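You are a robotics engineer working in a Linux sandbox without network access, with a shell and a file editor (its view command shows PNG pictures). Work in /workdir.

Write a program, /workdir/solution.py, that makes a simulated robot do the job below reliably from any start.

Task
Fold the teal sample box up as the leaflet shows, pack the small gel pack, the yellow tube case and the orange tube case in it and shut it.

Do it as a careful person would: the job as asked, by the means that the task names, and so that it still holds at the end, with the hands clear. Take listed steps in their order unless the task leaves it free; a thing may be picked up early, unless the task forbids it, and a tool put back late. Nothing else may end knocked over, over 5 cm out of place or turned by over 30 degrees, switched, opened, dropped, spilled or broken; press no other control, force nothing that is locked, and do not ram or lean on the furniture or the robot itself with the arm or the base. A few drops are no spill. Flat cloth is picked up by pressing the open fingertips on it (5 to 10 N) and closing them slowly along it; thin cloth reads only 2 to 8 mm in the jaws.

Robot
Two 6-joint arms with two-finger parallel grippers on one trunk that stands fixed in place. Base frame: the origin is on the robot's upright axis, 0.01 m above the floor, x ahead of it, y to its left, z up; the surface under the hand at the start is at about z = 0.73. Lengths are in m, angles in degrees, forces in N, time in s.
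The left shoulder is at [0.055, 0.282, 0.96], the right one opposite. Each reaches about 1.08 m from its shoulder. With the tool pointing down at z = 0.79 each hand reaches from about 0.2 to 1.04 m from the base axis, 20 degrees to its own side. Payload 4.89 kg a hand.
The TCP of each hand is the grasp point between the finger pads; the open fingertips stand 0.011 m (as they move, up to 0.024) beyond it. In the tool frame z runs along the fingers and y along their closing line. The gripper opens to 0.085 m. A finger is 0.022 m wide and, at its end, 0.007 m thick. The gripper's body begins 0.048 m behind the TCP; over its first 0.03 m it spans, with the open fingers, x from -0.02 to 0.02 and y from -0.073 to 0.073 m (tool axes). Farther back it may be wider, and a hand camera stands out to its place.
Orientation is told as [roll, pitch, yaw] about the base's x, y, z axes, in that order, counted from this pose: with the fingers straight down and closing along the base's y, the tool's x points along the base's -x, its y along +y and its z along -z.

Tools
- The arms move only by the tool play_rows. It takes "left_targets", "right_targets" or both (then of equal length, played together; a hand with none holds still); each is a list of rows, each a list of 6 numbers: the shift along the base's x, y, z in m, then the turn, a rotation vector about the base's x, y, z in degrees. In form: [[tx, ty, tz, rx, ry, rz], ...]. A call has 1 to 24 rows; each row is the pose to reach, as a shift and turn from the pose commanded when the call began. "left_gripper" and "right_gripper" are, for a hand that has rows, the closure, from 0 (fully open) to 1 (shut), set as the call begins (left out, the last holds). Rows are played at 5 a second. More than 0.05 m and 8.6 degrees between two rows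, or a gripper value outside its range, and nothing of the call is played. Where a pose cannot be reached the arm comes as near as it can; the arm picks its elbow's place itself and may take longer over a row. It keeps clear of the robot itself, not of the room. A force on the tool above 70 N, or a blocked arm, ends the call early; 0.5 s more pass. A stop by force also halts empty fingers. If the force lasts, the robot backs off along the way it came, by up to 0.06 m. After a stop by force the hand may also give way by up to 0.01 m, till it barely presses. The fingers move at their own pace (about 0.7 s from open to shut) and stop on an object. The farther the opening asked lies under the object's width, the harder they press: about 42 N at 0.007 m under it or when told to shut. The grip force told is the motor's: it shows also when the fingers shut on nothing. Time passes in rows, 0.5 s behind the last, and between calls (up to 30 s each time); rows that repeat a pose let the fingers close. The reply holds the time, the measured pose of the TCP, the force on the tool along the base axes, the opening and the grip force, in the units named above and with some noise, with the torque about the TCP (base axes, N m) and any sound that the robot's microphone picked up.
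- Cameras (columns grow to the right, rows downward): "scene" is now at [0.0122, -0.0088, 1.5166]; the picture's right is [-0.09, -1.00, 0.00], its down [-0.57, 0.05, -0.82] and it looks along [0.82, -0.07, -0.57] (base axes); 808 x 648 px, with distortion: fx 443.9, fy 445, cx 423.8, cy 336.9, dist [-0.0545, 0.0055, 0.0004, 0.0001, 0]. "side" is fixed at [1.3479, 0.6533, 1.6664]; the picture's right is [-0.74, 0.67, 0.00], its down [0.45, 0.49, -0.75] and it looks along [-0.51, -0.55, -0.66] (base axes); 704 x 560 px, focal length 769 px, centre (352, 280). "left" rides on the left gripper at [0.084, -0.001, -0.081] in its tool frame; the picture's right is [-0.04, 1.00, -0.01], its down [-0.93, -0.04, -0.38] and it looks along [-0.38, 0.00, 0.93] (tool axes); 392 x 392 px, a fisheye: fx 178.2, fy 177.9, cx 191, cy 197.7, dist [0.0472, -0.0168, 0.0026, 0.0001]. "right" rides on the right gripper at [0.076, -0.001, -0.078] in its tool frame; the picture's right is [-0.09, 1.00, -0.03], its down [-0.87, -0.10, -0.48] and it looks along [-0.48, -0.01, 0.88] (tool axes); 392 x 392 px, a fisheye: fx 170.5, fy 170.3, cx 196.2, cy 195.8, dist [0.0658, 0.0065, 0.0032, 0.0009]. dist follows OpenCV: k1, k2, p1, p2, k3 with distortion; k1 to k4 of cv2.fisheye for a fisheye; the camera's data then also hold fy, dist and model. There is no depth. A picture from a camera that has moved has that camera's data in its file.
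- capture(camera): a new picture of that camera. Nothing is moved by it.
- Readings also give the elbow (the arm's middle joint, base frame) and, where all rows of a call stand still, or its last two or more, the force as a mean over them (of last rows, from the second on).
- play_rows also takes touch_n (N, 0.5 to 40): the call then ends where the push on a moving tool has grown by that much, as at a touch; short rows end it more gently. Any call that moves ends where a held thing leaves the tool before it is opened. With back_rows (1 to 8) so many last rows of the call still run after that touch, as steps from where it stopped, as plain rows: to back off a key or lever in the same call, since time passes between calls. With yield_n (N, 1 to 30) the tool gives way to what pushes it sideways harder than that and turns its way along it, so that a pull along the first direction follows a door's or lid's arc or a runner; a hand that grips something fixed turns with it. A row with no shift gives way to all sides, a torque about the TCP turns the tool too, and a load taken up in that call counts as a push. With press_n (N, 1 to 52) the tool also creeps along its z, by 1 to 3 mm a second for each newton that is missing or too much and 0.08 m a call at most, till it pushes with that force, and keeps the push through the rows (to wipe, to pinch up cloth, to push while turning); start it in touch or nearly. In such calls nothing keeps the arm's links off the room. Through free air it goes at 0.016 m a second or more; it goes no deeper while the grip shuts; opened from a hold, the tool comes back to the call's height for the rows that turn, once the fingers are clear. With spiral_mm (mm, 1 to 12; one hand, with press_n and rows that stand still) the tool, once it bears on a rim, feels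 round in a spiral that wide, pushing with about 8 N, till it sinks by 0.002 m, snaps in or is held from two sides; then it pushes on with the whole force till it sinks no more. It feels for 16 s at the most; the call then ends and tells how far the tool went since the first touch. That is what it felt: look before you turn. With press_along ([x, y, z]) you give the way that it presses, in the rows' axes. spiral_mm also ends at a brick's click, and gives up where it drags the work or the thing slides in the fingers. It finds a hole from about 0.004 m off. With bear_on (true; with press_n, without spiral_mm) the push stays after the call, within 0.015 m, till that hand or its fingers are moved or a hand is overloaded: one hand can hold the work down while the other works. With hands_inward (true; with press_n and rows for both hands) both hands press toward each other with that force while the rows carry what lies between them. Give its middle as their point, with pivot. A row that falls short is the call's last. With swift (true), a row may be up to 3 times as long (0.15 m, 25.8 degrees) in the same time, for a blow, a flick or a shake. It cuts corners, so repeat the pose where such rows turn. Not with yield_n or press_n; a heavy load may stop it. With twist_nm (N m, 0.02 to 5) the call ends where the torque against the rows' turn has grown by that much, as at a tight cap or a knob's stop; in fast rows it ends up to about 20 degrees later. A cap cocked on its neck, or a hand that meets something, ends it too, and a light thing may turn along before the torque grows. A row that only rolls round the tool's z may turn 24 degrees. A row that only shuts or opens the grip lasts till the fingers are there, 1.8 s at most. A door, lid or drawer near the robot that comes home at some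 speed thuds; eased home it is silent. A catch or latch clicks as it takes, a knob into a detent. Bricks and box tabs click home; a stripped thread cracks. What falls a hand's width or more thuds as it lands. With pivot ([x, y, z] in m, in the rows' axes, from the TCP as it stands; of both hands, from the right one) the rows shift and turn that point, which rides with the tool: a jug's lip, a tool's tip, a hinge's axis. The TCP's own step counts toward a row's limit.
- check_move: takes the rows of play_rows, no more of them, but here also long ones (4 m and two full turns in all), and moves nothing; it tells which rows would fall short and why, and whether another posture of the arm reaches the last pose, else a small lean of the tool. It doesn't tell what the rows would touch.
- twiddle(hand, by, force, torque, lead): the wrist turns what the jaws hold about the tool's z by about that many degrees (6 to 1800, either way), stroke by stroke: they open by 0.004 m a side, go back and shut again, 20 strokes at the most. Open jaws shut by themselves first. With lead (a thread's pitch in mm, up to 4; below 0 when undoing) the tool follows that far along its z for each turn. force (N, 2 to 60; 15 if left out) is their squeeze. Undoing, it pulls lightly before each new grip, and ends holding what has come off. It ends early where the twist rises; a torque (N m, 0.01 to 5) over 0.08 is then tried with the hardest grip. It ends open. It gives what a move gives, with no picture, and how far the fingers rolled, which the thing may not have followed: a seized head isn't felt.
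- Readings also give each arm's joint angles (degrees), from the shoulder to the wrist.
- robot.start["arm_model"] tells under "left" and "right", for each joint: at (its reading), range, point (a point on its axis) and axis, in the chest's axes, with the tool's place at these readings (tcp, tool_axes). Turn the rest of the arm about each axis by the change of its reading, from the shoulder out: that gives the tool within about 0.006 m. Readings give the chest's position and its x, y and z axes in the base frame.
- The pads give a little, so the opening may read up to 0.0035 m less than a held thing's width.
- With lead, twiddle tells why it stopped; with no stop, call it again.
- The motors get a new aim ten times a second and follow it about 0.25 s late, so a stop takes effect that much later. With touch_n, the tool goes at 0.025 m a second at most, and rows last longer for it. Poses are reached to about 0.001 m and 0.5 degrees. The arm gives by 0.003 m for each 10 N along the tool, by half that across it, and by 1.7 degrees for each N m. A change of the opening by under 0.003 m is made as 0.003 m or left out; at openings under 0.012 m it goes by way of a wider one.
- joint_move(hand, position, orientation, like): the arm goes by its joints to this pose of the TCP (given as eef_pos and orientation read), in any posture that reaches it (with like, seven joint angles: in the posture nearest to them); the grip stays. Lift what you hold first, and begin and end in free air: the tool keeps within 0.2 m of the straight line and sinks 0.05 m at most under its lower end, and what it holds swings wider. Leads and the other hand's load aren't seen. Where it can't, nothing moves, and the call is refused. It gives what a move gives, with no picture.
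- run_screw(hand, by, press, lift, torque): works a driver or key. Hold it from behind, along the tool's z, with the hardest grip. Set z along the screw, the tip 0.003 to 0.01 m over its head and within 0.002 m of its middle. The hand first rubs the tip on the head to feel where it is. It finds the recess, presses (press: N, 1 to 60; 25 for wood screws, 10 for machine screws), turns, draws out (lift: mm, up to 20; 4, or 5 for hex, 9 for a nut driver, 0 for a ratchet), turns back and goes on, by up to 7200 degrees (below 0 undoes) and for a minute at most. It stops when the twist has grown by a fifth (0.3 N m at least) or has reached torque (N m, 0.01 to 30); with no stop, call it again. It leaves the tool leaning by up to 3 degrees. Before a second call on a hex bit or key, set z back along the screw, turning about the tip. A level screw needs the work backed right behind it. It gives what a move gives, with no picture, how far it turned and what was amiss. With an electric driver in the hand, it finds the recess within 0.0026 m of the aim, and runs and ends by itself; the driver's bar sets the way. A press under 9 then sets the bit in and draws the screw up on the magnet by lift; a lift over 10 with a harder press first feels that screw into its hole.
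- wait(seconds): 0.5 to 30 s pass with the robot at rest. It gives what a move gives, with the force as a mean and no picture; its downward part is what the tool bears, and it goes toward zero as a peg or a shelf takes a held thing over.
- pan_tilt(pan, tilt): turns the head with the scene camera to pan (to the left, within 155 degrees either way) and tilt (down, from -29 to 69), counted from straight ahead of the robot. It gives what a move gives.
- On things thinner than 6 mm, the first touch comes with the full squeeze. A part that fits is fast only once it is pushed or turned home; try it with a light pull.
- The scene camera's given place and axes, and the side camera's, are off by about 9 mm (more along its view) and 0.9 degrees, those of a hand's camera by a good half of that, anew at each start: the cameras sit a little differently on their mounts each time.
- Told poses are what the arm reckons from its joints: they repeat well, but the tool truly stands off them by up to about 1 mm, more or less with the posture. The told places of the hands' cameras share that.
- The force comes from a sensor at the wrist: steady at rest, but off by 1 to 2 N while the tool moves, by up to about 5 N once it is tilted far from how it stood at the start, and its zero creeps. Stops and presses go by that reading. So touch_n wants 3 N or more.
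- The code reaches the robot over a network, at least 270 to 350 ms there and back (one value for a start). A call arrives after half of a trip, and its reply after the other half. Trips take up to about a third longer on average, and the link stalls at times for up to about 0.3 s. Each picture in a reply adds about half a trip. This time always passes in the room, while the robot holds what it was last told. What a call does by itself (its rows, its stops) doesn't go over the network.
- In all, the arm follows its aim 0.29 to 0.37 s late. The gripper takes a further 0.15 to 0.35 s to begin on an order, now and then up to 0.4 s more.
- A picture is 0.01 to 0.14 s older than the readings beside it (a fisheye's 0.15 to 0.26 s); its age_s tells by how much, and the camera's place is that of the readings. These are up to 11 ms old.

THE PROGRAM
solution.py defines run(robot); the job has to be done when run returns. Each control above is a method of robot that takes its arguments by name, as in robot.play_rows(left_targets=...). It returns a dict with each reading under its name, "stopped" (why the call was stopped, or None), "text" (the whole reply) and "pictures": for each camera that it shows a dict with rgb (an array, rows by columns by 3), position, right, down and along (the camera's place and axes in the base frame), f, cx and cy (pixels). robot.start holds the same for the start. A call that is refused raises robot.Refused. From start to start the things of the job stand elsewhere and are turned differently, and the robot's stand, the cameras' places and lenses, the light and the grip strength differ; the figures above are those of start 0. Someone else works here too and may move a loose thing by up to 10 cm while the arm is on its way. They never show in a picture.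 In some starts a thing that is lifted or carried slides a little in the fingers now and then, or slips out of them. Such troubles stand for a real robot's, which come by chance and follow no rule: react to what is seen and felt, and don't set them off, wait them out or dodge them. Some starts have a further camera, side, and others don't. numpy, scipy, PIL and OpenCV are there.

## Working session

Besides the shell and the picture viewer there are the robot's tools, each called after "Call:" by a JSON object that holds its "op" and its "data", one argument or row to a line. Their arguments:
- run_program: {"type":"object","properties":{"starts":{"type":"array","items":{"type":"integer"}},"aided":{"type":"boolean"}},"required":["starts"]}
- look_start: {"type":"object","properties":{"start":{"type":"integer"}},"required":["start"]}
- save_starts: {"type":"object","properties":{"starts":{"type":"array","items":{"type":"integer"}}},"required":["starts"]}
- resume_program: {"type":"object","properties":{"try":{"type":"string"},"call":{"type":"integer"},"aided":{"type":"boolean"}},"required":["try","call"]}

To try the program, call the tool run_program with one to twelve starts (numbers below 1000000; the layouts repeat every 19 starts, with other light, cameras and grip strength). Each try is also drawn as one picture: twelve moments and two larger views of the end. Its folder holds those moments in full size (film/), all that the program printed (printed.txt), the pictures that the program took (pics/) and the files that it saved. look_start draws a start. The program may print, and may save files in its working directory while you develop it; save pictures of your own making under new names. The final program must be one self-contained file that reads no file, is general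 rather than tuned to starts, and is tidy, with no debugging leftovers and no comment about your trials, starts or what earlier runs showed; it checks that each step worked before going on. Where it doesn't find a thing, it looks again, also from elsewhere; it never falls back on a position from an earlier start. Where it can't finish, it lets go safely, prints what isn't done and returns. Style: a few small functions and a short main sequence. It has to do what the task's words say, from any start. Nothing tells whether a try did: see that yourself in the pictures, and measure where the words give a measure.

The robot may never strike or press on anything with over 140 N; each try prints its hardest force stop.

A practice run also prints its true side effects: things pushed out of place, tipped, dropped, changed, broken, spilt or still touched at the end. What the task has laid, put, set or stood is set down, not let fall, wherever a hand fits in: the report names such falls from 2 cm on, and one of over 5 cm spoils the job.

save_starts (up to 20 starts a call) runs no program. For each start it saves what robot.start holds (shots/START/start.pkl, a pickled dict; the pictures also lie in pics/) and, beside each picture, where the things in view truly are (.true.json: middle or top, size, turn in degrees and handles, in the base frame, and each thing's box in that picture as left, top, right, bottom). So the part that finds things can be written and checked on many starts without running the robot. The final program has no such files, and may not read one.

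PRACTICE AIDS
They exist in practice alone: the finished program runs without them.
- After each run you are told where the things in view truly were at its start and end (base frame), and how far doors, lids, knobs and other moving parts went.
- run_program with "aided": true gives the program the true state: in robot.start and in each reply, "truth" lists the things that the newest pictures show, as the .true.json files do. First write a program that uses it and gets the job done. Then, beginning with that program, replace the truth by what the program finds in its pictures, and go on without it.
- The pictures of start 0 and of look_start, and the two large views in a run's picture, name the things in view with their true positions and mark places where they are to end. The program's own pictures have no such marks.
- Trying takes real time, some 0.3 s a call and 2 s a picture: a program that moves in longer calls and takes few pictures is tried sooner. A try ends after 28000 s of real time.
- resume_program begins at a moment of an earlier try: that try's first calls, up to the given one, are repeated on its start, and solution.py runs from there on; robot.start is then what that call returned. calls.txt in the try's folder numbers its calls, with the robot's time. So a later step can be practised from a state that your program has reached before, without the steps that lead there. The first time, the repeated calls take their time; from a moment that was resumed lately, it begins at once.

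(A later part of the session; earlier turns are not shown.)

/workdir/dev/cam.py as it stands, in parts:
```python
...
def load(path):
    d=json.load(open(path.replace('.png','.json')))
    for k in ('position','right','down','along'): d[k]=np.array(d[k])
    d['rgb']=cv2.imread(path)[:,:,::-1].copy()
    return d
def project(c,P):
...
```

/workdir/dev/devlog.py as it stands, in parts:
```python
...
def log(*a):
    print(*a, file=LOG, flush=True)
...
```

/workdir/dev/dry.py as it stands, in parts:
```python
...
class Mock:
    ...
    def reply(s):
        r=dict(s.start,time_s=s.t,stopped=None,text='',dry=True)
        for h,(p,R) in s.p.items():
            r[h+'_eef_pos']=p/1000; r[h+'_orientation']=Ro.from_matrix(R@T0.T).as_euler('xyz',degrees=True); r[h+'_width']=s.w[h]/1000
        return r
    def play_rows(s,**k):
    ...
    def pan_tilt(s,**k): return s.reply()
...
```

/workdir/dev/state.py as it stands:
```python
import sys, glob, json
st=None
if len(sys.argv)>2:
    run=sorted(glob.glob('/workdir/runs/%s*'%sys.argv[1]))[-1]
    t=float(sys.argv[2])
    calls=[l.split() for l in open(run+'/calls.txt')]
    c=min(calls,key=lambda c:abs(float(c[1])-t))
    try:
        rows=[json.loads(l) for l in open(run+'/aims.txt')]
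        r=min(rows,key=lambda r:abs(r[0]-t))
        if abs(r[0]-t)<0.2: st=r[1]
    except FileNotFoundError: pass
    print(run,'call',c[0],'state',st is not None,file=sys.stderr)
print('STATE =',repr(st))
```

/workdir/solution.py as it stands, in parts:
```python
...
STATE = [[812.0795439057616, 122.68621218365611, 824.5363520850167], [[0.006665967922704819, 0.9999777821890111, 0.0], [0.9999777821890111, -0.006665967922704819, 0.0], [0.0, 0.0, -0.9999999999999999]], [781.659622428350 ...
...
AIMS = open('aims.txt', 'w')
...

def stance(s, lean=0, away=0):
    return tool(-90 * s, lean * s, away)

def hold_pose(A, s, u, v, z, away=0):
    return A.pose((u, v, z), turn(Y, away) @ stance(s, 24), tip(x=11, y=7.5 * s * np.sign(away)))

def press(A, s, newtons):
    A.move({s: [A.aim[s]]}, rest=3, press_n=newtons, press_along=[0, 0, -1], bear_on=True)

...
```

```bash
cd /workdir && sed -n '/^def run/,$p' runs/017_start0/solution.py; head -14 runs/017_start0/log.txt; sed -n '/^def run/,$p' runs/018_start0/solution.py; cat runs/018_start0/log.txt; sed -n '/^def run/,$p' runs/023_start0/solution.py;  cat runs/023_start0/log.txt
```

```text
def run(robot):
    A = Arms(robot)
    snap(A, 'scene')
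    A.origin, A.axes = true_frame(A)
    hold(A, -1, 0, -15)
    fold_side(A, 1)
    fold_ear(A, 1, 1)
    fold_ear(A, 1, -1, 120)
    A.move({-1: [(*hold_pose(A, -1, 0, -15, 3), 9), hold_pose(A, -1, 0, -15, 40), A.pose((0, -150, 60), stance(-1))]})
    hold(A, 1, 0, 15)
    fold_side(A, -1)
    fold_ear(A, -1, 1)
    fold_ear(A, -1, -1, 120)
    A.move({1: [(*hold_pose(A, 1, 0, 15, 3), 9), hold_pose(A, 1, 0, 15, 20)]})
    hold(A, 1, 40, 15)
    snap(A, 'scene', 'side')
    lift_front(A, -1)
    roll(A, -1)
    snap(A, 'scene', 'side')
    show(A)
 14.2 hold      L(-8.6 109.4 31.9) F(0.3 -0.7 -0.7) R(-0.7 -4.5 5.4) F(-4.3 3.2 29.1) box(-0 0 1) y0 t0 
 17.7 edge      L(0.1 146.2 0.3) F(-1.0 12.9 2.3) box(-0 -2 1) y0 t0 
 20.1 58        L(0.4 126.0 38.5) F(-3.3 10.8 9.3) box(-0 -2 1) y0 t0 LS57
 22.0 off       L(-0.3 152.2 9.2) F(-0.2 -1.0 0.0) box(-0 -2 1) y0 t0 LS26
 32.7 over      L(0.5 71.5 21.7) F(-2.1 5.6 8.9) box(1 -2 1) y0 t0 LS148 LFE-32 LBE-32
 34.5 free      L(0.2 132.1 36.1) F(-0.4 -0.8 0.6) box(1 -2 1) y0 t0 LS87 LFE-14 LBE-14
 37.5 ear90     L(69.0 60.3 13.2) F(1.9 0.9 0.7) box(1 -2 1) y0 t0 LS92 LBE102
 40.9 earover   L(29.2 72.0 12.5) F(-0.1 -0.7 1.0) box(1 -2 1) y0 t0 LS81 LBE168
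 43.1 free      L(0.1 134.9 60.5) F(-0.6 0.6 0.2) box(1 -2 1) y0 t0 LS79 LBE92
 46.1 ear90     L(-70.4 57.9 12.2) F(-8.7 4.7 1.3) box(1 -2 1) y0 t0 LS92 LFE94
 48.5 earover   L(-56.2 55.0 13.8) F(-19.7 6.0 8.2) box(8 -3 1) y-5 t0 
 50.8 free      L(0.7 134.5 60.6) F(-0.5 1.2 0.5) box(12 -4 1) y-9 t0 LS74 LFE59
 56.2 hold      L(0.7 4.2 5.7) F(-0.6 -2.9 32.8) R(-0.3 -149.9 61.0) F(-0.1 1.0 0.1) box(10 -2 1) y-9 t0 
 59.3 edge      R(0.5 -148.1 -0.2) F(-0.8 -18.0 4.7) box(10 0 1) y-8 t0 
def run(robot):
    A = Arms(robot)
    snap(A, 'scene')
    A.origin, A.axes = true_frame(A)
    fold_ear(A, 1, -1, 125)
    release(A, -1)
    A.move({-1: [hold_pose(A, -1, 0, -15, 40), A.pose((0, -150, 60), stance(-1))]})
    hold(A, 1, 0, 15)
    fold_side(A, -1)
    fold_ear(A, -1, 1)
    fold_ear(A, -1, -1, 125)
    A.move({1: [(*hold_pose(A, 1, 0, 15, 3), 9), hold_pose(A, 1, 0, 15, 20)]})
    hold(A, 1, 40, 15)
    snap(A, 'scene', 'side')
    A.origin, A.axes = true_frame(A)
    lift_front(A, -1)
    roll(A, -1)
    snap(A, 'scene', 'side')
    show(A)
 46.6 ear90     L(-68.6 56.7 21.4) F(-1.9 0.4 0.6) box(0 0 2) y0 t0 LS91 LFE97 LBE92
 49.1 earover   L(-48.4 54.9 24.3) F(-1.0 -0.1 0.3) box(0 0 2) y0 t0 LS88 LFE127
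 51.3 free      L(0.7 134.5 60.6) F(-0.5 0.2 -0.1) box(0 0 2) y0 t0 LS75 LFE70
 58.5 hold      L(0.8 4.4 5.7) F(-0.9 -3.4 32.3) R(-0.5 -150.3 61.2) F(0.4 1.1 -0.2) box(0 0 2) y0 t0 
 61.7 edge      R(0.3 -147.1 -0.1) F(-1.6 -11.8 3.2) box(0 0 2) y0 t0 
 64.1 58        R(0.3 -127.6 37.2) F(-1.0 -9.3 6.3) box(0 1 2) y0 t0 RS56
 65.7 off       R(-1.0 -153.2 8.9) F(0.2 0.4 0.2) box(0 1 2) y0 t0 RS25
 76.5 over      R(0.2 -72.1 21.7) F(-1.5 -5.0 9.4) box(0 1 2) y0 t0 RS147 RFE-29 RBE-29
 79.0 free      R(0.3 -133.1 35.4) F(0.5 0.4 -0.3) box(0 1 2) y0 t0 RS86 RFE-13 RBE-13
 82.0 ear90     R(68.9 -61.2 21.7) F(1.9 0.2 -0.6) box(0 1 2) y0 t0 RS91 RBE100
 84.4 earover   R(29.3 -72.2 13.8) F(0.3 1.7 0.5) box(0 1 2) y0 t0 RS82 RBE168
 86.7 free      R(0.3 -135.3 60.7) F(0.3 0.5 -0.1) box(0 1 2) y0 t0 RS78 RBE89
 89.7 ear90     R(-68.2 -57.6 21.7) F(-1.1 0.0 -0.4) box(0 1 2) y0 t0 RS91 RFE98
 92.2 earover   R(-48.7 -55.2 24.0) F(-1.2 0.8 -0.7) box(0 1 2) y0 t0 RS87 RFE128
 94.5 free      R(0.0 -135.1 60.0) F(0.4 0.7 -0.1) box(0 1 2) y0 t0 RS74 RFE71
 99.8 hold      L(40.1 4.2 5.7) F(1.2 -3.9 28.8) R(0.1 -135.0 59.9) F(0.2 1.0 -0.4) box(0 1 2) y0 t0 
106.2 edge      R(-166.8 -12.1 -2.7) F(-13.3 -1.4 1.6) box(0 -0 1) y0 t0 IW-1
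109.2 58        R(-121.1 -11.6 76.1) F(-3.9 0.7 1.5) box(1 1 1) y0 t0 LS74 LFE72 RFE72 FW44 WT16 IW12
110.7 off       R(-172.1 -12.8 60.0) F(0.8 0.3 0.0) box(1 1 1) y0 t0 LFE70 RFE71 FW17 WT2 IW0
117.2 up        R(-89.4 -14.8 76.2) F(-2.2 0.8 0.3) w59.5 g0 box(1 1 1) y0 t0 LFE92 RFE92 FW90 WT10 IW6
119.1 flat      R(-56.7 -14.5 49.5) F(-3.0 2.6 5.4) w62.8 g1 box(1 1 1) y0 t0 LFE105 RFE105 FW94 WT28 IW12
121.1 down      R(-56.9 -14.9 35.0) F(-1.2 1.9 8.6) w64.0 g3 box(1 1 1) y0 t0 LS75 RS75 LFE100 RFE100 FW91 WT36 IW14
123.8 w42       R(-51.2 -15.0 30.2) F(0.0 0.8 7.4) w46.8 g2 box(1 1 1) y0 t0 LS78 RS78 LFE96 RFE97 FW85 WT55 IW13
125.4 w26       R(-50.3 -14.9 27.5) F(-3.9 2.2 9.5) w42.8 g23 box(1 1 1) y0 t0 LS80 RS80 FW84 WT62 IW14
127.0 w15       R(-53.1 -14.8 26.2) F(-0.6 0.2 14.6) w42.8 g22 box(1 1 1) y0 t0 LS82 RS82 LFE95 RFE95 FW82 WT67
128.6 w9        R(-55.2 -14.9 25.9) F(-1.2 -0.6 17.8) w42.8 g22 box(1 1 1) y0 t0 LFE92 RFE92 FW80 WT70
128.6           L(40.9 3.3 5.8) F(3.8 -2.5 27.9) R(-55.2 -14.9 25.9) F(-1.2 -0.6 17.8) w42.8 g22 box(1 1 1) y0 t0 FW79
def run(robot):
    A = Arms(robot)
    snap(A, 'scene')
    A.origin, A.axes = true_frame(A)
    roll(A, -1)
    snap(A, 'scene', 'right', 'side')
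    show(A)
117.7 up        L(39.8 3.1 5.5) F(3.0 -2.4 28.2) R(-63.0 0.4 76.1) F(-3.1 0.9 -0.5) box(0 0 1) y0 t0 LS74 RS74 LFE91 RFE91 LBE92 RBE89 FW90 WT10 IW6
119.3 rest      R(-135.4 0.4 50.7) F(-0.7 0.6 0.1) box(0 0 1) y0 t0 LFE72 RFE72 FW45 WT4 IW2
127.4 gripped   L(15.6 91.8 6.3) F(-0.1 1.0 0.3) w2.9 g36 box(2 1 1) y0 t0 LS90 LFE86 RFE71 FW44
129.1 up        L(15.9 91.7 6.4) F(0.7 -0.4 2.6) w2.9 g37 R(-66.7 0.6 76.2) F(-3.4 1.3 0.1) box(3 -0 1) y0 t0 LFE90 RFE89 FW89 WT6 IW3
130.3 b35       R(-53.6 0.2 74.4) F(-5.6 -1.2 -0.2) box(4 1 1) y1 t0 RFE93 FW91 WT14 IW9
131.5 b55       R(-45.8 0.3 69.7) F(-5.2 -0.2 4.2) box(4 1 1) y1 t0 RS76 RFE96 WT26 IW13
132.8 b75       R(-38.8 0.4 63.3) F(-3.4 1.0 6.5) box(4 1 1) y1 t0 RS78 RFE100 WT45
134.0 b90       R(-36.2 0.3 56.1) F(-2.4 0.6 7.3) box(3 -0 1) y1 t0 RS84 RFE101 WT64 IW12
135.2 iw0       R(-24.5 0.3 49.9) F(-2.4 0.8 4.5) box(3 -0 1) y0 t0 RS88 RFE98 WT81 IW10
136.4 iw15      R(-23.0 0.7 43.6) F(-2.0 -0.0 4.2) box(3 -0 1) y0 t0 RS90 RFE94 WT92 IW9
137.7 iw30      R(-22.5 0.7 37.1) F(-1.6 -0.2 6.2) box(2 1 1) y0 t0 RFE93 WT98 IW14
138.9 iw45      R(-24.7 0.7 29.1) F(-0.2 0.7 6.0) box(2 1 1) y0 t0 RFE91 WT99 IW28
140.2 iw60      R(-28.2 0.5 23.1) F(1.5 0.6 5.9) box(1 0 1) y0 t0 RFE90 WT98 IW41
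141.6 iw75      R(-34.1 0.6 17.8) F(4.3 0.3 5.5) box(0 0 1) y-1 t0 FW90 IW55
142.8 iw85      R(-37.2 0.8 17.1) F(9.3 0.2 8.5) box(-2 0 1) y-1 t0 IW58
144.0 iw92      R(-40.4 0.6 17.1) F(11.1 0.2 9.1) box(-4 -1 1) y-2 t0 FW89 IW61
145.2 iw100     R(-43.7 1.3 17.2) F(15.2 2.1 8.2) box(-7 -1 1) y-3 t0 WT97
145.2           L(11.0 90.0 6.0) F(-13.2 -3.5 6.5) w3.6 g37 R(-43.7 1.3 17.2) F(15.2 2.1 8.2) box(-8 -1 1) y-3 t0 
```

```bash
cd /workdir && cat > tmp/col.py <<'E'
import sys; sys.path.insert(0,'dev')
import pickle, json, numpy as np, cam, cv2
tb=json.load(open('dev/truebox.json'))
def chroma(rgb):
    L=np.log(rgb.astype(np.float32)+20)
    c=(L[...,1]-L[...,0])+1j*(L[...,2]-L[...,1])
    k=c[(np.abs(c)<0.3)&(rgb[...,1]>70)]
    n=np.median(k.real)+1j*np.median(k.imag)
    return c-n,n
S={}
for k in range(38):
    st=pickle.load(open('shots/%d/start.pkl'%k,'rb'))
    x,y,z,yaw=tb[str(k)]
    c,n=np.cos(np.radians(yaw)),np.sin(np.radians(yaw))
    for name,p in st['pictures'].items():
        if name=='side': continue
        p={**p,**{q:np.array(p[q]) for q in('position','right','down','along')}}
        C,nn=chroma(p['rgb'])
        S.setdefault((name=='scene','neutral'),[]).append((nn.real,nn.imag,0,0))
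        def add(key,P,sat=0):
            uv=np.round(cam.project(p,P)).astype(int)
            ok=(uv>=0).all(1)&(uv[:,0]<C.shape[1])&(uv[:,1]<C.shape[0])
            v=C[uv[ok,1],uv[ok,0]]; br=p['rgb'][uv[ok,1],uv[ok,0]].max(1)
            v=v[(np.abs(v)>sat)&(br>70)]
            if len(v)>len(P)*.3:
                m=np.median(v.real)+1j*np.median(v.imag)
                S.setdefault((name=='scene',key),[]).append((np.degrees(np.angle(m))%360 if key!='teal' else np.degrees(np.angle(m)),abs(m),np.median(abs(v-m)),np.median(br)))
        g=np.mgrid[-.1:.2:.01,-.07:.07:.01].reshape(2,-1).T
        add('teal',np.c_[x+g[:,0]*c-g[:,1]*n,y+g[:,0]*n+g[:,1]*c,np.full(len(g),z)],0.2)
        g=np.mgrid[-.1:.1:.005,-.165:-.145:.005].reshape(2,-1).T
        add('table',np.c_[x+g[:,0]*c-g[:,1]*n,y+g[:,0]*n+g[:,1]*c,np.full(len(g),z)])
        t=json.load(open('shots/%d/pics/000_%s.true.json'%(k,name)))
        for o in [o for v in t.values() if isinstance(v,list) for o in v]:
            if 'case' in o['name'] or 'gel' in o['name']:
                g=np.mgrid[-.03:.03:.003,-.03:.03:.003].reshape(2,-1).T
                add(o['name'],np.c_[g+o['centre'][:2],np.full(len(g),z+.018)],0.2)
np.set_printoptions(precision=2,suppress=True,linewidth=200)
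for k,v in sorted(S.items()): print(k,len(v),*np.percentile(v,[0,50,100],axis=0))
E
python3 tmp/col.py
```

```text
Traceback (most recent call last):
  File "/workdir/tmp/col.py", line 13, in <module>
    x,y,z,yaw=tb[str(k)]
              ~~^^^^^^^^
KeyError: '19'
```

```bash
cd /workdir && python3 - <<'E'
import json,numpy as np
tb=json.load(open('dev/truebox.json'))
for k in range(38):
    t=json.load(open('shots/%d/pics/000_scene.true.json'%k))
    L={x['name']:x for v in t.values() if isinstance(v,list) for x in v}
    b=L['teal sample box']
    if k>=19:
        if np.abs(np.array(b['centre'][:2])-tb[str(k-19)][:2]).max()>.0011 or abs(b['centre'][2]-tb[str(k-19)][2])>.0011: print(k,b['centre'],tb[str(k-19)])
        tb[str(k)]=tb[str(k-19)]
print(tb['0'],b)
json.dump(tb,open('dev/truebox.json','w'))
E
python3 tmp/col.py
```

```text
[0.7555049324679451, 0.012643127538672277, 0.7319861105726038, -10.4103771928286] {'name': 'teal sample box', 'centre': [0.693, 0.144, 0.739], 'size': [0.183, 0.123, 0.003], 'yaw': -84.0, 'tilt': 0, 'foot_top_z': [0.738, 0.741], 'box': [364, 292, 434, 327]}
(False, 'neutral') 76 [-0.12 -0.13  0.    0.  ] [ 0.   -0.01  0.    0.  ] [0.13 0.07 0.   0.  ]
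(False, 'orange tube case') 47 [197.64   0.26   0.01 173.  ] [212.88   0.39   0.09 228.  ] [233.1    0.68   0.32 253.  ]
(False, 'small gel pack') 50 [ 34.75   0.22   0.01 156.  ] [ 46.44   0.29   0.04 237.75] [ 59.9    0.47   0.18 254.  ]
(False, 'table') 76 [  0.15   0.     0.   126.  ] [ 81.01   0.02   0.01 207.5 ] [281.77   0.07   0.06 255.  ]
(False, 'teal') 76 [ -6.62   0.41   0.02 133.  ] [  0.38   0.57   0.03 219.  ] [  6.77   0.8    0.05 255.  ]
(False, 'yellow tube case') 45 [248.51   0.24   0.02 167.5 ] [254.92   0.39   0.1  226.5 ] [274.21   0.63   0.3  255.  ]
(True, 'neutral') 38 [-0.09 -0.12  0.    0.  ] [ 0.03 -0.05  0.    0.  ] [0.09 0.05 0.   0.  ]
(True, 'orange tube case') 31 [208.65   0.36   0.07 132.  ] [216.67   0.5    0.15 197.  ] [233.35   0.91   0.31 243.  ]
(True, 'small gel pack') 38 [ 29.17   0.26   0.01 138.  ] [ 40.87   0.44   0.04 223.75] [ 53.52   0.73   0.1  252.  ]
(True, 'table') 38 [ 1.57  0.02  0.   99.  ] [ 62.09   0.04   0.01 165.5 ] [359.32   0.59   0.24 255.  ]
(True, 'teal') 38 [ -4.2    0.52   0.02 131.  ] [  1.02   0.64   0.03 195.5 ] [  8.58   0.8    0.04 254.  ]
(True, 'yellow tube case') 29 [255.47   0.37   0.08 141.  ] [259.43   0.55   0.21 189.5 ] [263.63   1.     0.33 241.  ]
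```

```bash
cd /workdir && mkdir -p src && cat > src/a_motion.py <<'E'
"""Folds the teal sample box, packs the gel pack and both tube cases in it and shuts it.

Lengths are in mm. Most places are given in the box's frame: u toward the lid, v to the left and
z up from the table. s is 1 for the left hand or side and -1 for the right one.
"""
from collections import namedtuple
from itertools import product

import cv2
import numpy as np
from scipy.ndimage import map_coordinates
from scipy.optimize import least_squares
from scipy.spatial.transform import Rotation

HANDS = {1: "left", -1: "right"}
X, Y, Z = np.eye(3)
norm = np.linalg.norm


class Trouble(Exception):
    """A step has not worked."""


def vec(*numbers):
    return np.array(numbers, float)


def cs(degrees):
    return vec(np.cos(np.radians(degrees)), np.sin(np.radians(degrees)))


def turn(axis, degrees):
    return Rotation.from_rotvec(np.radians(degrees) * np.asarray(axis, float)).as_matrix()


class Frame:
    """A place and a turn on the table."""

    def __init__(self, origin, yaw):
        self.origin, self.yaw, self.axes = vec(*origin), yaw, turn(Z, yaw)

    def world(self, points):
        return self.origin + np.asarray(points, float) @ self.axes.T

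    def local(self, points):
        return (points - self.origin) @ self.axes

    def moved(self, u, v, spin):
        return Frame(self.world((u, v, 0)), self.yaw + spin)


# ---------------------------------------------------------------- moving

def tool(yaw=0, left=0, away=0):
    """Fingers down, turned by yaw; then the wrist leans to the left and toward the lid."""
    return turn(X, -left) @ turn(Y, away) @ turn(Z, yaw) @ np.diag([-1.0, 1.0, -1.0])


def stance(s, lean=0):
    """The hand with its camera, and its lean, to its own side."""
    return tool(-90 * s, lean * s)


def tip(x=0, y=0, opening=0):
    """A point of the fingers' end, from the TCP; x and y of 1 or -1 choose an edge of the shut fingers."""
    return vec(11 * x, 7.5 * y, np.sqrt(57.5 ** 2 - (opening / 2 - 5.5) ** 2) - 33.2)


class Arms:
    """The robot, where its hands are aimed, and what is known of the box and the cameras."""

    def __init__(self, robot):
        self.robot, self.reply, self.clicks = robot, robot.start, 0
        self.aim = {s: self.measured(s) for s in HANDS}
        self.box = Frame((700, 0, 735), 0)
        self.mounts = {camera: np.zeros(6) for camera in ("scene", "left", "right")}

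    def read(self, s, what):
        return np.array(self.reply[f"{HANDS[s]}_{what}"], float)

    def measured(self, s):
        angles = Rotation.from_euler("xyz", self.read(s, "orientation"), degrees=True)
        return 1000 * self.read(s, "eef_pos"), angles.as_matrix() @ tool()

    def force(self, s):
        return self.read(s, "ft_force") @ self.box.axes

    def pose(self, point, R, offset=tip(), frame=None):
        """The TCP's pose that puts the given offset of the tool on a point of the box's frame."""
        frame = frame or self.box
        return frame.world(point - R @ offset), frame.axes @ R

    def rows(self, s, poses, step):
        out, (p0, R0) = [], self.aim[s]
        for p, R, *own_step in poses:
            spin = Rotation.from_matrix(R @ R0.T).as_rotvec(degrees=True)
            n = int(max(norm(p - p0) / min(own_step + [step]), norm(spin) / 8.4)) + 1
            out += [(p0 + (p - p0) * k / n, turn(spin, k / n) @ R0) for k in range(1, n + 1)]
            p0, R0 = p, R
        return out

    def move(self, ways, step=45, opening=None, rest=0, **options):
        """Leads hands through poses (place, turn and, if slower, mm a row). True if it was stopped."""
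        ways = {s: self.rows(s, poses or [self.aim[s]], step) for s, poses in ways.items()}
        count = max(map(len, ways.values())) + rest
        for first in range(0, count, 24):
            call = dict(options)
            for s, way in ways.items():
                (p0, R0), part = self.aim[s], (way + way[-1:] * count)[first:min(first + 24, count)]
                call[HANDS[s] + "_targets"] = [
                    np.r_[(p - p0) / 1000, Rotation.from_matrix(R @ R0.T).as_rotvec(degrees=True)].tolist()
                    for p, R in part]
                if opening is not None and first == 0:
                    call[HANDS[s] + "_gripper"] = float(np.clip(1 - opening / 85, 0, 1))
                self.aim[s] = part[-1]
            self.reply = self.robot.play_rows(**call)
            self.clicks += self.reply["text"].count("click")
            short = "out of reach" in self.reply["text"]
            if short or self.reply["stopped"]:
                self.aim.update({s: self.measured(s) for s in ways})
                if short:
                    raise Trouble("a place is out of reach")
                return True
        return False


E
cat > src/b_vision.py <<'E'
# ---------------------------------------------------------------- seeing

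TEAL = (0, 20)
THINGS = {"small gel pack": (48, 24), "yellow tube case": (263, 22), "orange tube case": (212, 29)}
MOUNT_ERROR = {"scene": (9, 0.9), "left": (5, 0.5), "right": (5, 0.5)}
Thing = namedtuple("Thing", "frame length width")


def edge_points(*lines):
    """Points and outward normals along lines (u, v, u, v, z) that have the card on their right."""
    points, normals = [], []
    for u0, v0, u1, v1, z in lines:
        length = np.hypot(u1 - u0, v1 - v0)
        n = int(length / 7) + 2
        points += list(np.linspace((u0, v0, z), (u1, v1, z), n))
        normals += [vec(v0 - v1, u1 - u0, 0) / length] * n
    return np.array(points), np.array(normals)


def flat_outline(*lines):
    """The outline of card that lies flat, from the lines of its left half; it is the same for any eye."""
    edges = edge_points(*[(*line, 3) for line in lines], *[(u1, -v1, u0, -v0, 3) for u0, v0, u1, v1 in lines])
    return lambda eye: edges


def tray_outline(eye):
    """The outline of the tray's three walls: the foot of those that face the eye, the top of the others."""
    left, right = [(93, 1.5) if s * eye[1] > 93 else (90, 46.5) for s in HANDS]
    return edge_points((-63, -84, -63, 84, 1.5 if eye[0] < -63 else 47),
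                       (-50, left[0], 50, *left), (50, -right[0], -50, -right[0], right[1]))


LID_LINES = (160, 122, 196, 122), (203, 114, 210, 95), (226, 78.3, 250, 71.7), (256, 64, 256, 4)
FRONT_LINES = (-155.8, 4, -155.8, 80), (-150, 88, -124, 88)
SIDE_LINES = (-116, 100, -116, 130), (-110, 136.5, 104, 136.5)
LID, ENDS = flat_outline(*LID_LINES), flat_outline(*LID_LINES, *FRONT_LINES)
BLANK = flat_outline(*LID_LINES, *FRONT_LINES, *SIDE_LINES)


class View:
    """A picture, as hues without the camera's colour cast, and the camera that took it."""

    def __init__(self, A, camera):
        self.camera, self.mounts = camera, A.mounts
        self.data = A.robot.capture(camera=camera)["pictures"][camera]
        red, green, blue = np.moveaxis(np.log(np.asarray(self.data["rgb"], float) + 20), -1, 0)
        chroma = green - red + 1j * (blue - green)
        grey = chroma[(abs(chroma) < 0.3) & (green > np.log(90))]
        self.chroma = chroma - np.median(grey.real) - 1j * np.median(grey.imag)

    def eye(self):
        """The camera's place and axes, with the error of its mount taken out."""
        axes = np.column_stack([self.data[k] for k in ("right", "down", "along")])
        error = self.mounts[self.camera]
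        return 1000 * vec(*self.data["position"]) + axes @ error[:3], axes @ turn(error[3:], 1)

    def sees(self, hue, points):
        """How surely, from 0 to 1, the picture shows this hue (middle, spread) at points of the base frame."""
        c, (eye, axes) = self.data, self.eye()
        x, y, z = np.moveaxis((points - eye) @ axes, -1, 0)
        r = np.hypot(x, y) + 1e-9
        t, k = (np.arctan2(r, z), c["dist"]) if c["model"] == "fisheye" else (r / z, c["dist"][:2])
        scale = t * np.polyval([*k[::-1], 1], t * t) / r
        alike = abs(np.angle(self.chroma / complex(*cs(hue[0])), deg=True)) < hue[1]
        sure = alike * np.clip((abs(self.chroma) - 0.1) / 0.3, 0, 1)
        return map_coordinates(sure, [c["fy"] * y * scale + c["cy"], c["f"] * x * scale + c["cx"]], order=1)


def search_box(view, box, outline, reach, spin):
    """The place near box at which the outline has most teal inside it and least outside."""
    points, normals = (part[::2] for part in outline(box.local(view.eye()[0])))
    shifts = np.arange(-reach, reach + 1, 12)
    places = [box.moved(*step) for step in product(shifts, shifts, np.arange(-spin, spin + 1, 6))]
    teal = view.sees(TEAL, np.array([place.world([points - 10 * normals, points + 10 * normals]) for place in places]))
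    return places[np.argmax((teal[:, 0] * (1 - teal[:, 1])).sum(1))]


def edge_rays(view, box, outline, width):
    """Where the teal ends within width of the outline: the outline's points and normals, and rays to those ends."""
    eye, axes = view.eye()
    points, normals = outline(box.local(eye))
    teal = view.sees(TEAL, box.world(points + np.linspace(-width, width, 33)[:, None, None] * normals))
    clear = (teal[:3].min(0) > 0.6) & (teal[-3:].max(0) < 0.2)
    ends = points + normals * width * (2 * (teal > 0.5).mean(0) - 1)[:, None]
    return points[clear], normals[clear], (box.world(ends[clear]) - eye) @ axes


def fit_box(A, views, outline, widths, cameras=()):
    """Fits the box's place, and the mounts of these cameras, to the outline. True if enough of it fits."""
    def misses(x):
        A.box, out = first.moved(*x[:3]), []
        A.mounts.update({c: e * np.repeat(MOUNT_ERROR[c], 3) for c, e in zip(cameras, x[3:].reshape(-1, 6))})
        for view, (points, normals, rays) in zip(views, found):
            eye, axes = view.eye()
            eye, rays = A.box.local(eye), rays @ axes.T @ A.box.axes
            out += [((eye + rays * (points - eye)[:, 2:] / rays[:, 2:] - points) * normals).sum(1)]
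        return np.concatenate(out + [x[:3] / 100, x[3:]])

    first, x = A.box, np.zeros(3 + 6 * len(cameras))
    for width in widths:
        found = [edge_rays(view, A.box, outline, width) for view in views]
        x = least_squares(misses, x, loss="cauchy", f_scale=width / 5).x
        miss = misses(x)[:-len(x)]
    fitting = np.concatenate([normals for _, normals, _ in found])[abs(miss) < 2]
    return len(fitting) > 0.7 * len(miss) and (fitting[:, :2] ** 2).sum(0).min() > 6 * max(1, len(cameras)) ** 2


def spot(view, name, table, near, reach):
    """The things of this one's colour and size that the view shows within reach of a place, likeliest first."""
    steps = np.arange(-reach, reach, 1.5)
    grid = np.stack(np.broadcast_arrays(near[0] + steps[:, None], near[1] + steps, table + 19), -1)
    mask = cv2.morphologyEx(np.uint8(view.sees(THINGS[name], grid) > 0.25), cv2.MORPH_OPEN, np.ones((3, 3)))
    count, labels = cv2.connectedComponents(cv2.dilate(mask, cv2.getStructuringElement(cv2.MORPH_ELLIPSE, (27, 27))))
    eye, found = view.eye()[0], []
    for label in range(1, count):
        top = cv2.convexHull(np.float32(grid[(labels == label) & (mask > 0), :2]))
        foot = np.float32(eye[:2] + (top - eye[:2]) * (eye[2] - table - 2) / (eye[2] - table - 19))
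        area, shape = cv2.intersectConvexConvex(top, foot)
        if area > 900:
            middle, sides, yaw = cv2.minAreaRect(shape)
            if 50 < max(sides) < 105 and min(sides) < 60:
                found += [Thing(Frame((*middle, table), yaw + 90 * (sides[1] > sides[0])), max(sides), min(sides))]
    return sorted(found, key=lambda thing: abs(thing.length - 76) + abs(thing.width - 38))


E
cat > tmp/t1.py <<'E'
import pickle, json, time, sys
exec(open('src/a_motion.py').read()+open('src/b_vision.py').read())
tb=json.load(open('dev/truebox.json'))
class R:
    def capture(s,camera): return s.start
for k in range(0,38):
    r=R(); r.start=pickle.load(open('shots/%d/start.pkl'%k,'rb'))
    A=Arms(r); v=View(A,'scene'); t=time.time()
    A.box=search_box(v,A.box,BLANK,264,54); t=time.time()-t
    ok=fit_box(A,[v],BLANK,(16,8,5))
    T=vec(*tb[str(k)])
    L={x['name']:x for q in json.load(open('shots/%d/pics/000_scene.true.json'%k)).values() if isinstance(q,list) for x in q}
    out=[]
    for n in THINGS:
        f=spot(v,n,735,(700,0),500)
        out.append(n[:3]+' '+' '.join('[%s %.0fx%.0f]'%('ok' if n in L and norm(q.frame.origin[:2]-1000*vec(*L[n]['centre'][:2]))<50 else q.frame.origin[:2].round(),q.length,q.width) for q in f))
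    print(k,'%.1fs'%t,ok,(A.box.origin-1000*T[:3]).round(),round(A.box.yaw-T[3],1),*out)
E
python3 tmp/t1.py
```

```text
0 1.8s True [5. 2. 3.] 0.8 sma [ok 79x43] yel [ok 83x44] ora [ok 84x42] [[451. -86.] 64x44]
1 1.5s True [-15.   8.   2.] -0.1 sma [ok 82x45] yel [ok 84x42] ora [ok 84x42] [[411. -50.] 55x42]
2 1.2s True [36. 21. -4.] -1.4 sma [ok 78x44] yel [ok 73x37] ora [ok 76x36] [[445. -72.] 55x43]
3 1.5s True [-3. -4. -0.] -0.1 sma [ok 76x42] yel [ok 75x37] ora [ok 76x38] [[350. -87.] 52x33]
4 1.5s True [-18.  -5.  -7.] -0.9 sma [ok 84x50] yel  ora [ok 72x35] [[ 943. -484.] 89x32]
5 1.2s True [ 5. -1. -5.] 1.0 sma [ok 84x47] yel [ok 80x39] ora [ok 80x40] [[366. -90.] 54x34]
6 1.2s False [ -4. -28.  -3.] -0.3 sma [ok 76x45] yel [ok 83x43] ora [ok 81x40]
7 1.6s True [12.  3. -1.] -0.1 sma [ok 75x41] [[ 230. -339.] 63x46] [[1190.  340.] 89x18] yel [ok 75x40] ora [ok 75x38] [[ 404. -154.] 59x40]
8 1.5s True [ 38.  -2. -12.] 0.8 sma [ok 87x49] yel [ok 81x44] ora [ok 81x46] [[ 376. -105.] 54x41]
9 1.2s True [ 26.  -9. -16.] 0.9 sma [ok 80x44] yel [ok 76x37] ora [ok 75x37]
10 1.2s True [ 19.  -7. -11.] -1.1 sma [ok 84x47] yel [ok 85x43] [[1038.  274.] 59x27] [[474. 185.] 104x23] ora [[379. -89.] 66x36] [ok 88x41] [[991. 396.] 95x29]
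11 1.5s True [-2. 16. -1.] 0.7 sma [ok 81x45] yel [ok 81x39] ora [ok 81x37] [[391. -61.] 64x31]
12 1.3s True [-4. 12. -9.] -0.2 sma [ok 79x45] yel [ok 81x40] ora [ok 79x40]
13 1.2s True [ 35.  15. -15.] 0.8 sma [ok 83x47] yel  ora [ok 83x43] [[432.  -8.] 52x42]
14 1.6s True [-21.  18. -15.] -0.4 sma [ok 84x48] yel [ok 78x40] ora [ok 82x39]
15 1.2s True [ 12.   1. -12.] -0.9 sma [ok 87x50] yel [ok 82x44] ora [ok 83x41] [[355. -29.] 52x35]
16 1.5s True [ 11.  -9. -12.] -0.5 sma [ok 83x46] yel [ok 74x39] [[ 469. -285.] 81x16] ora [ok 75x37] [[392.  10.] 55x39]
17 1.3s True [ 19.   5. -14.] 0.3 sma [ok 87x49] yel [ok 86x46] ora [ok 87x47]
18 1.6s True [15. 13. -4.] 1.5 sma [ok 78x42] yel [ok 78x40] [[ 421. -328.] 102x20] ora [ok 82x39]
19 1.2s True [-5. 29.  3.] 0.4 sma [ok 81x44] yel [ok 81x41] ora [ok 80x41] [[442. -52.] 65x40]
20 1.6s True [-8. 15.  2.] 0.4 sma [ok 79x45] yel [ok 78x38] ora [[416. -41.] 55x39]
21 1.4s True [-11.  -9.  -4.] 0.3 sma [ok 71x40] yel [ok 68x32] ora [ok 69x32]
22 1.6s True [-13.   1.  -0.] -0.1 sma [ok 77x44] yel [ok 75x38] [[ 677. -200.] 59x18] ora [ok 74x39]
23 1.3s True [ 11. -11.  -7.] -0.2 sma [ok 87x49] yel [ok 74x35] [[1100. -482.] 95x14] ora [ok 74x35]
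24 1.6s True [-13.   6.  -5.] 0.8 sma [ok 80x46] yel  ora [ok 77x38]
25 1.3s True [19. -9. -3.] 0.1 sma [ok 79x45] yel [ok 82x42] ora [ok 82x39] [[ 388. -105.] 50x34]
26 1.6s True [ 6. -3. -1.] 0.0 sma [ok 79x45] yel [ok 77x42] ora [ok 77x39] [[ 388. -156.] 64x38]
27 1.3s True [ 19.  -0. -12.] 0.3 sma [ok 83x47] yel [ok 79x42] ora [ok 78x42] [[368. -96.] 51x38]
28 1.7s True [  0.  19. -16.] 1.0 sma [ok 86x48] yel [ok 80x43] ora [ok 78x41] [[ 404. -106.] 71x42]
29 1.2s True [  0.   1. -11.] -0.1 sma [ok 82x46] yel [ok 86x43] ora [ok 88x42] [[355. -92.] 67x30]
30 1.6s True [13. 11. -1.] -0.7 sma [ok 87x49] yel [ok 85x42] ora [ok 87x40]
31 1.6s True [ 25. -12.  -9.] 0.2 sma [ok 83x45] yel  ora [ok 83x39] [[ 416. -112.] 54x46]
32 1.3s True [ 15.   1. -15.] 1.6 sma [ok 82x47] yel  ora [ok 84x43] [[424. -25.] 50x40]
33 1.5s True [  7.   7. -15.] -0.3 sma [ok 90x49] yel [ok 82x44] [[ 466. -314.] 90x15] ora [ok 86x42]
34 1.2s True [ 50.  -4. -12.] -0.3 sma [ok 89x49] yel  ora [[ 984. -251.] 68x36] [ok 85x41]
35 1.6s True [  4. -12. -12.] 0.1 sma [ok 83x47] yel [ok 76x43] ora [ok 76x38]
36 1.3s True [-11.   5. -14.] 0.7 sma [ok 86x49] yel [ok 82x42] ora 
37 1.2s True [25.  7. -4.] -0.7 sma [ok 79x42] yel [ok 79x42] ora [ok 82x39] [[384. -27.] 55x37]
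```

```bash
cd /workdir && python3 - <<'E'
s=open('src/a_motion.py').read()
a=s.index('def tip('); b=s.index('class Arms')
s=s[:a]+s[b:]
a=s.index('    def pose('); b=s.index('    def rows(')
s=s[:a]+'''    def pose(self, point, R, toward=0 * Z, frame=None):
        """The TCP's pose that puts the fingers' end, or its edge toward some side, on a point of the box's frame."""
        frame = frame or self.box
        offset = FINGER_END * (*np.sign(np.round(toward @ R, 6))[:2], 1)
        return frame.world(point - R @ offset), frame.axes @ R

'''+s[b:]
s=s.replace('''X, Y, Z = np.eye(3)
''','''FINGER_END = np.array([11, 7.5, 24])  # a corner of the shut fingers' end, from the TCP
X, Y, Z = np.eye(3)
''')
s=s.replace('''def stance(s, lean=0):
    """The hand with its camera, and its lean, to its own side."""
    return tool(-90 * s, lean * s)
''','''def stance(s, lean=0, away=0):
    """The hand with its camera, and its lean, to its own side."""
    return turn(Y, away) @ tool(-90 * s, lean * s)


def from_shoulder(s, place):
    return (place - vec(60, 420 * s, 0)) * (1, 1, 0)
''')
s=s.rstrip()+'''

    def felt(self, s, poses):
        """Leads a resting hand through poses and tells by how much the force on it has changed."""
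        before = self.force(s)
        self.move({s: poses}, rest=4)
        return norm(self.force(s) - before)

    def grip(self, s, opening):
        """Opens or shuts a hand where it is and tells the opening that it comes to."""
        self.move({s: []}, opening=opening, rest=3)
        return 1000 * self.read(s, "width")

    def bear(self, s, pose, newtons):
        """Sets the shut fingers down at a pose and leaves them pressing there, by the arm's own give."""
        p, R = pose
        out = from_shoulder(s, p)
        aim = p - newtons * (0.11 * out / norm(out) + 0.47 * Z)
        self.move({s: [(p + 60 * Z, R), (p + 9 * Z, R, 25), (p, R, 5), (aim, R, 7)]})
        if self.force(s)[2] < 0.4 * newtons:
            raise Trouble("the fingers have not come to bear on the box")

    def rise(self, s, height=75):
        """Eases a hand off what it presses on and takes it straight up."""
        p, R = self.measured(s)[0], self.aim[s][1]
        self.move({s: [(p, R, 9), (vec(*p[:2], max(p[2], self.box.origin[2] + height + FINGER_END[2])), R, 30)]})


'''
open('src/a_motion.py','w').write(s)
s=open('src/b_vision.py').read()
s=s.replace('''    clear = (teal[:3].min(0) > 0.6) & (teal[-3:].max(0) < 0.2)
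    ends = points + normals * width * (2 * (teal > 0.5).mean(0) - 1)[:, None]
    return points[clear], normals[clear], (box.world(ends[clear]) - eye) @ axes
''','''    rays = box.world(points + normals * width * (2 * (teal > 0.5).mean(0) - 1)[:, None]) - eye
    clear = (teal[:3].min(0) > 0.6) & (teal[-3:].max(0) < 0.2) & (-rays[:, 2] > 0.5 * norm(rays, axis=1))
    return points[clear], normals[clear], rays[clear] @ axes
''')
open('src/b_vision.py','w').write(s)
E
cat > src/c_look.py <<'E'
def park(A, x=480, y=400):
    """Takes both hands high and to the sides, out of the head camera's view of the table."""
    base = Frame((0, 0, 0), 0)
    A.move({s: [A.pose((x, y * s, 960), stance(s), frame=base)] for s in HANDS}, opening=0, rest=2)


def survey(A):
    """Finds the flat box, feels for the table's height and works out how the three cameras sit."""
    for tilt in (47, 52, 42):
        A.robot.pan_tilt(pan=0, tilt=tilt)
        park(A)
        A.mounts.update({camera: np.zeros(6) for camera in A.mounts})
        A.box = search_box(View(A, "scene"), Frame((700, 0, A.box.origin[2]), 0), BLANK, 264, 54)
        A.move({1: [A.pose((0, 0, 50), stance(1))]}, rest=1)
        if not A.move({1: [A.pose((0, 0, -21), stance(1))]}, step=3, touch_n=4):
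            continue
        A.box.origin[2] = A.measured(1)[0][2] - FINGER_END[2] - 3
        A.rise(1)
        park(A)
        views = [View(A, "scene")]
        A.box = search_box(views[0], A.box, BLANK, 120, 30)
        for yaw in (-90, 45):
            A.move({s: [A.pose((50, 145 * s, 150), tool(yaw * s))] for s in HANDS}, rest=3)
            views += [View(A, camera) for camera in HANDS.values()]
        if fit_box(A, views, BLANK, (60, 40, 25, 15, 9, 6, 5), list(A.mounts)):
            return
    raise Trouble("the flat box is not found")


def look(A, outline):
    """Brings the box's place up to date."""
    for _ in range(2):
        last, views = A.box, [View(A, camera) for camera in A.mounts]
        if fit_box(A, views, outline, (16, 9, 5)):
            return
        A.box = search_box(views[0], last, outline, 132, 36)
        if fit_box(A, views, outline, (20, 12, 7, 5)):
            return
        A.box = last
    raise Trouble("the box is lost from sight")


E
cat > src/dev.py <<'E'


# ---- development only
import inspect, json
LOG = open('log.txt', 'w'); AIMS = open('aims.txt', 'w')
def log(*a): print(*a, file=LOG, flush=True)
SHORT = {'left side':'LS','right side':'RS','left front ear':'LFE','right front ear':'RFE','left back ear':'LBE','right back ear':'RBE','front wall':'FW','wall top':'WT','inner wall':'IW','back wall':'BW','lid':'LID','left lid wing':'LW','right lid wing':'RW','lid flap':'FL'}
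PTS = {('', 'centre'):(0,0),(' left side','pivot'):(0,91.5),(' right side','pivot'):(0,-91.5),(' front wall','pivot'):(-61.5,0),(' back wall','pivot'):(61.5,0)}
LIDPTS = {(' lid','centre'):(163.4,0),(' lid','pivot'):(106.5,0),(' lid flap','pivot'):(220,0),(' left lid wing','pivot'):(163.4,87),(' right lid wing','pivot'):(163.4,-87)}
KNOWN = ('time_s','left_','right_','chest','head pan','left joints','right joints')
def things(r): return {t['name']: t for t in r.get('truth', [])}
def true_frame(r, pts=PTS):
    th = things(r)
    ks = [k for k in pts if 'teal sample box' + k[0] in th]
    if len(ks) < 2: return None
    a = np.array([[*pts[k], 1.5] for k in ks]); b = 1000 * np.array([th['teal sample box' + k[0]][k[1]] for k in ks])
    P, Q = a - a.mean(0), b - b.mean(0)
    yaw = np.degrees(np.arctan2((P[:,0]*Q[:,1]-P[:,1]*Q[:,0]).sum(), (P[:,:2]*Q[:,:2]).sum()))
    return Frame(b.mean(0) - turn(Z, yaw) @ a.mean(0), yaw)
def fmt(v, d=1): return '(' + ' '.join('%.*f' % (d, x) for x in v) + ')'
PREV = {}
def caller():
    fs = [f for f in inspect.stack()[2:8] if not f.function.startswith(('_', '<'))]
    return '/'.join(f.function for f in fs[:2][::-1]) if fs[0].function in ('felt', 'grip', 'bear', 'rise', 'look') else fs[0].function
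def show(A, note, hands):
    r = A.reply; th = things(r); b = th.get('teal sample box')
    bs = '' if not b else 'box%s y%.0f t%.0f' % (fmt(A.box.local(1000 * np.array(b['centre'])), 0), (b['yaw'] + 180 - A.box.yaw) % 180 - 90, b['tilt'])
    bs = bs.replace('-0', '0')
    if PREV.get('bs') == bs: bs = ''
    else: PREV['bs'] = bs
    now = {v: round(th['teal sample box ' + k]['now']) for k, v in SHORT.items() if 'teal sample box ' + k in th}
    ch = ' '.join('%s%d' % kv for kv in now.items() if abs(PREV.get(kv[0], 0) - kv[1]) > 1); PREV.update({k: v for k, v in now.items() if abs(PREV.get(k, 0) - v) > 1})
    def hand(s):
        p, R = A.measured(s); w = 1000 * A.read(s, 'width')
        return '%s%s F%s%s' % (HANDS[s][0].upper(), fmt(A.box.local(p + 24 * R[:, 2]), 0), fmt(A.force(s)), ' w%.1f g%.0f' % (w, A.read(s, 'grasp_force')) if w > 0.5 else '')
    log('%5.1f %s' % (r['time_s'], note), *map(hand, hands), bs, ch, *[l[:130].replace('the force on the tool changed by as much as was asked; the commanded pose now lies', 'touch') for l in r['text'].splitlines() if not l.startswith(KNOWN)])
def state(A):
    d = {k: v for k, v in vars(A).items() if isinstance(v, (int, float))}
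    print(json.dumps([A.reply['time_s'], dict(d, aim=[x.tolist() for s in HANDS for x in A.aim[s][:2]], box=[A.box.origin.tolist(), float(A.box.yaw)], mounts={k: v.tolist() for k, v in A.mounts.items()})]), file=AIMS, flush=True)
_move, _felt, _fit, _spot, _init = Arms.move, Arms.felt, fit_box, spot, Arms.__init__
def _m(A, ways, *a, **k):
    try: return _move(A, ways, *a, **k)
    finally: show(A, caller(), list(ways)); state(A)
def _f(A, *a):
    f = _felt(A, *a); log('      felt %.2f' % f); return f
def _b(A, views, outline, widths, cameras=()):
    last = A.box; ok = _fit(A, views, outline, widths, cameras)
    T = true_frame(A.reply, LIDPTS if outline is LID else PTS if outline is tray_outline else {**PTS, **LIDPTS}); c = (180 if outline is LID else 0, 0, 0)
    log('      fit', ok, [len(edge_rays(v, A.box, outline, 5)[0]) for v in views], 'moved', fmt([*(last.local(A.box.world(c)) - c)[:2], A.box.yaw - last.yaw]), 'ERR ' + fmt([*(T.local(A.box.world(c)) - c), A.box.yaw - T.yaw]) if T else '', *[fmt(A.mounts[c]) for c in cameras]); state(A)
    return ok
def _s(view, name, *a):
    f = _spot(view, name, *a); t = things(CUR[0].reply).get(name)
    log('      spot', view.camera, name[:3], *['%s y%.0f %.0fx%.1f' % (fmt(CUR[0].box.local(q.frame.origin)[:2], 0), (q.frame.yaw - CUR[0].box.yaw + 90) % 180 - 90, q.length, q.width) for q in f],
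        'ERR ' + fmt(f[0].frame.local(1000 * np.array(t['centre']))) + (' y%.1f %s' % ((t['yaw'] - f[0].frame.yaw + 45) % 90 - 45, fmt(1000 * np.array(t['size']), 0)) if 'yaw' in t else '') if t and f else '')
    return f
CUR = []
def _i(A, robot):
    _init(A, robot); CUR[:] = [A]
    if STATE:
        v = [np.array(x) for x in STATE['aim']]
        vars(A).update(STATE)
        A.aim, A.box, A.mounts = {1: (v[0], v[1]), -1: (v[2], v[3])}, Frame(*STATE['box']), {k: np.array(x) for k, x in STATE['mounts'].items()}
Arms.move, Arms.felt, fit_box, spot, Arms.__init__ = _m, _f, _b, _s, _i
E
cat > tmp/run1.py <<'E'

def run(robot):
    A = Arms(robot)
    survey(A)
    park(A)
    scene = View(A, 'scene')
    truths = [A.reply['truth']]
    for name in THINGS:
        f = spot(scene, name, A.box.origin[2], (720, 0), 480)
        if not f: continue
        s = 1 if A.box.local(f[0].frame.origin)[1] > 0 else -1
        fr = Frame(f[0].frame.origin, (f[0].frame.yaw + 90 + 30 * s) % 180 - 90 - 30 * s)
        A.move({s: [A.pose((0, 0, 95), tool(), frame=fr)]}, opening=85, rest=2)
        spot(View(A, HANDS[s]), name, A.box.origin[2], fr.origin, 170)
        truths += [A.reply['truth']]
    json.dump(truths, open('truths.json', 'w'))
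E
cat > mk.sh <<'E'
#!/bin/bash
# mk.sh [extra.py [RUN TIME]] : dev build; mk.sh final : clean build
cd /workdir
if [ "$1" = final ]; then cat src/[a-z]_*.py > solution.py; else
(cat src/[a-z]_*.py; python3 dev/state.py $2 $3; cat src/dev.py; [ -f "$1" ] && cat $1) > solution.py; fi
python3 -m py_compile solution.py; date
E
./mk.sh tmp/run1.py
```

```text
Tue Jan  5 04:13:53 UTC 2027
```

```bash
cd /workdir && ls src && wc -l solution.py && tail -20 solution.py
```

```text
a_motion.py
b_vision.py
c_look.py
dev.py
399 solution.py
        v = [np.array(x) for x in STATE['aim']]
        vars(A).update(STATE)
        A.aim, A.box, A.mounts = {1: (v[0], v[1]), -1: (v[2], v[3])}, Frame(*STATE['box']), {k: np.array(x) for k, x in STATE['mounts'].items()}
Arms.move, Arms.felt, fit_box, spot, Arms.__init__ = _m, _f, _b, _s, _i

def run(robot):
    A = Arms(robot)
    survey(A)
    park(A)
    scene = View(A, 'scene')
    truths = [A.reply['truth']]
    for name in THINGS:
        f = spot(scene, name, A.box.origin[2], (720, 0), 480)
        if not f: continue
        s = 1 if A.box.local(f[0].frame.origin)[1] > 0 else -1
        fr = Frame(f[0].frame.origin, (f[0].frame.yaw + 90 + 30 * s) % 180 - 90 - 30 * s)
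        A.move({s: [A.pose((0, 0, 95), tool(), frame=fr)]}, opening=85, rest=2)
        spot(View(A, HANDS[s]), name, A.box.origin[2], fr.origin, 170)
        truths += [A.reply['truth']]
    json.dump(truths, open('truths.json', 'w'))
```

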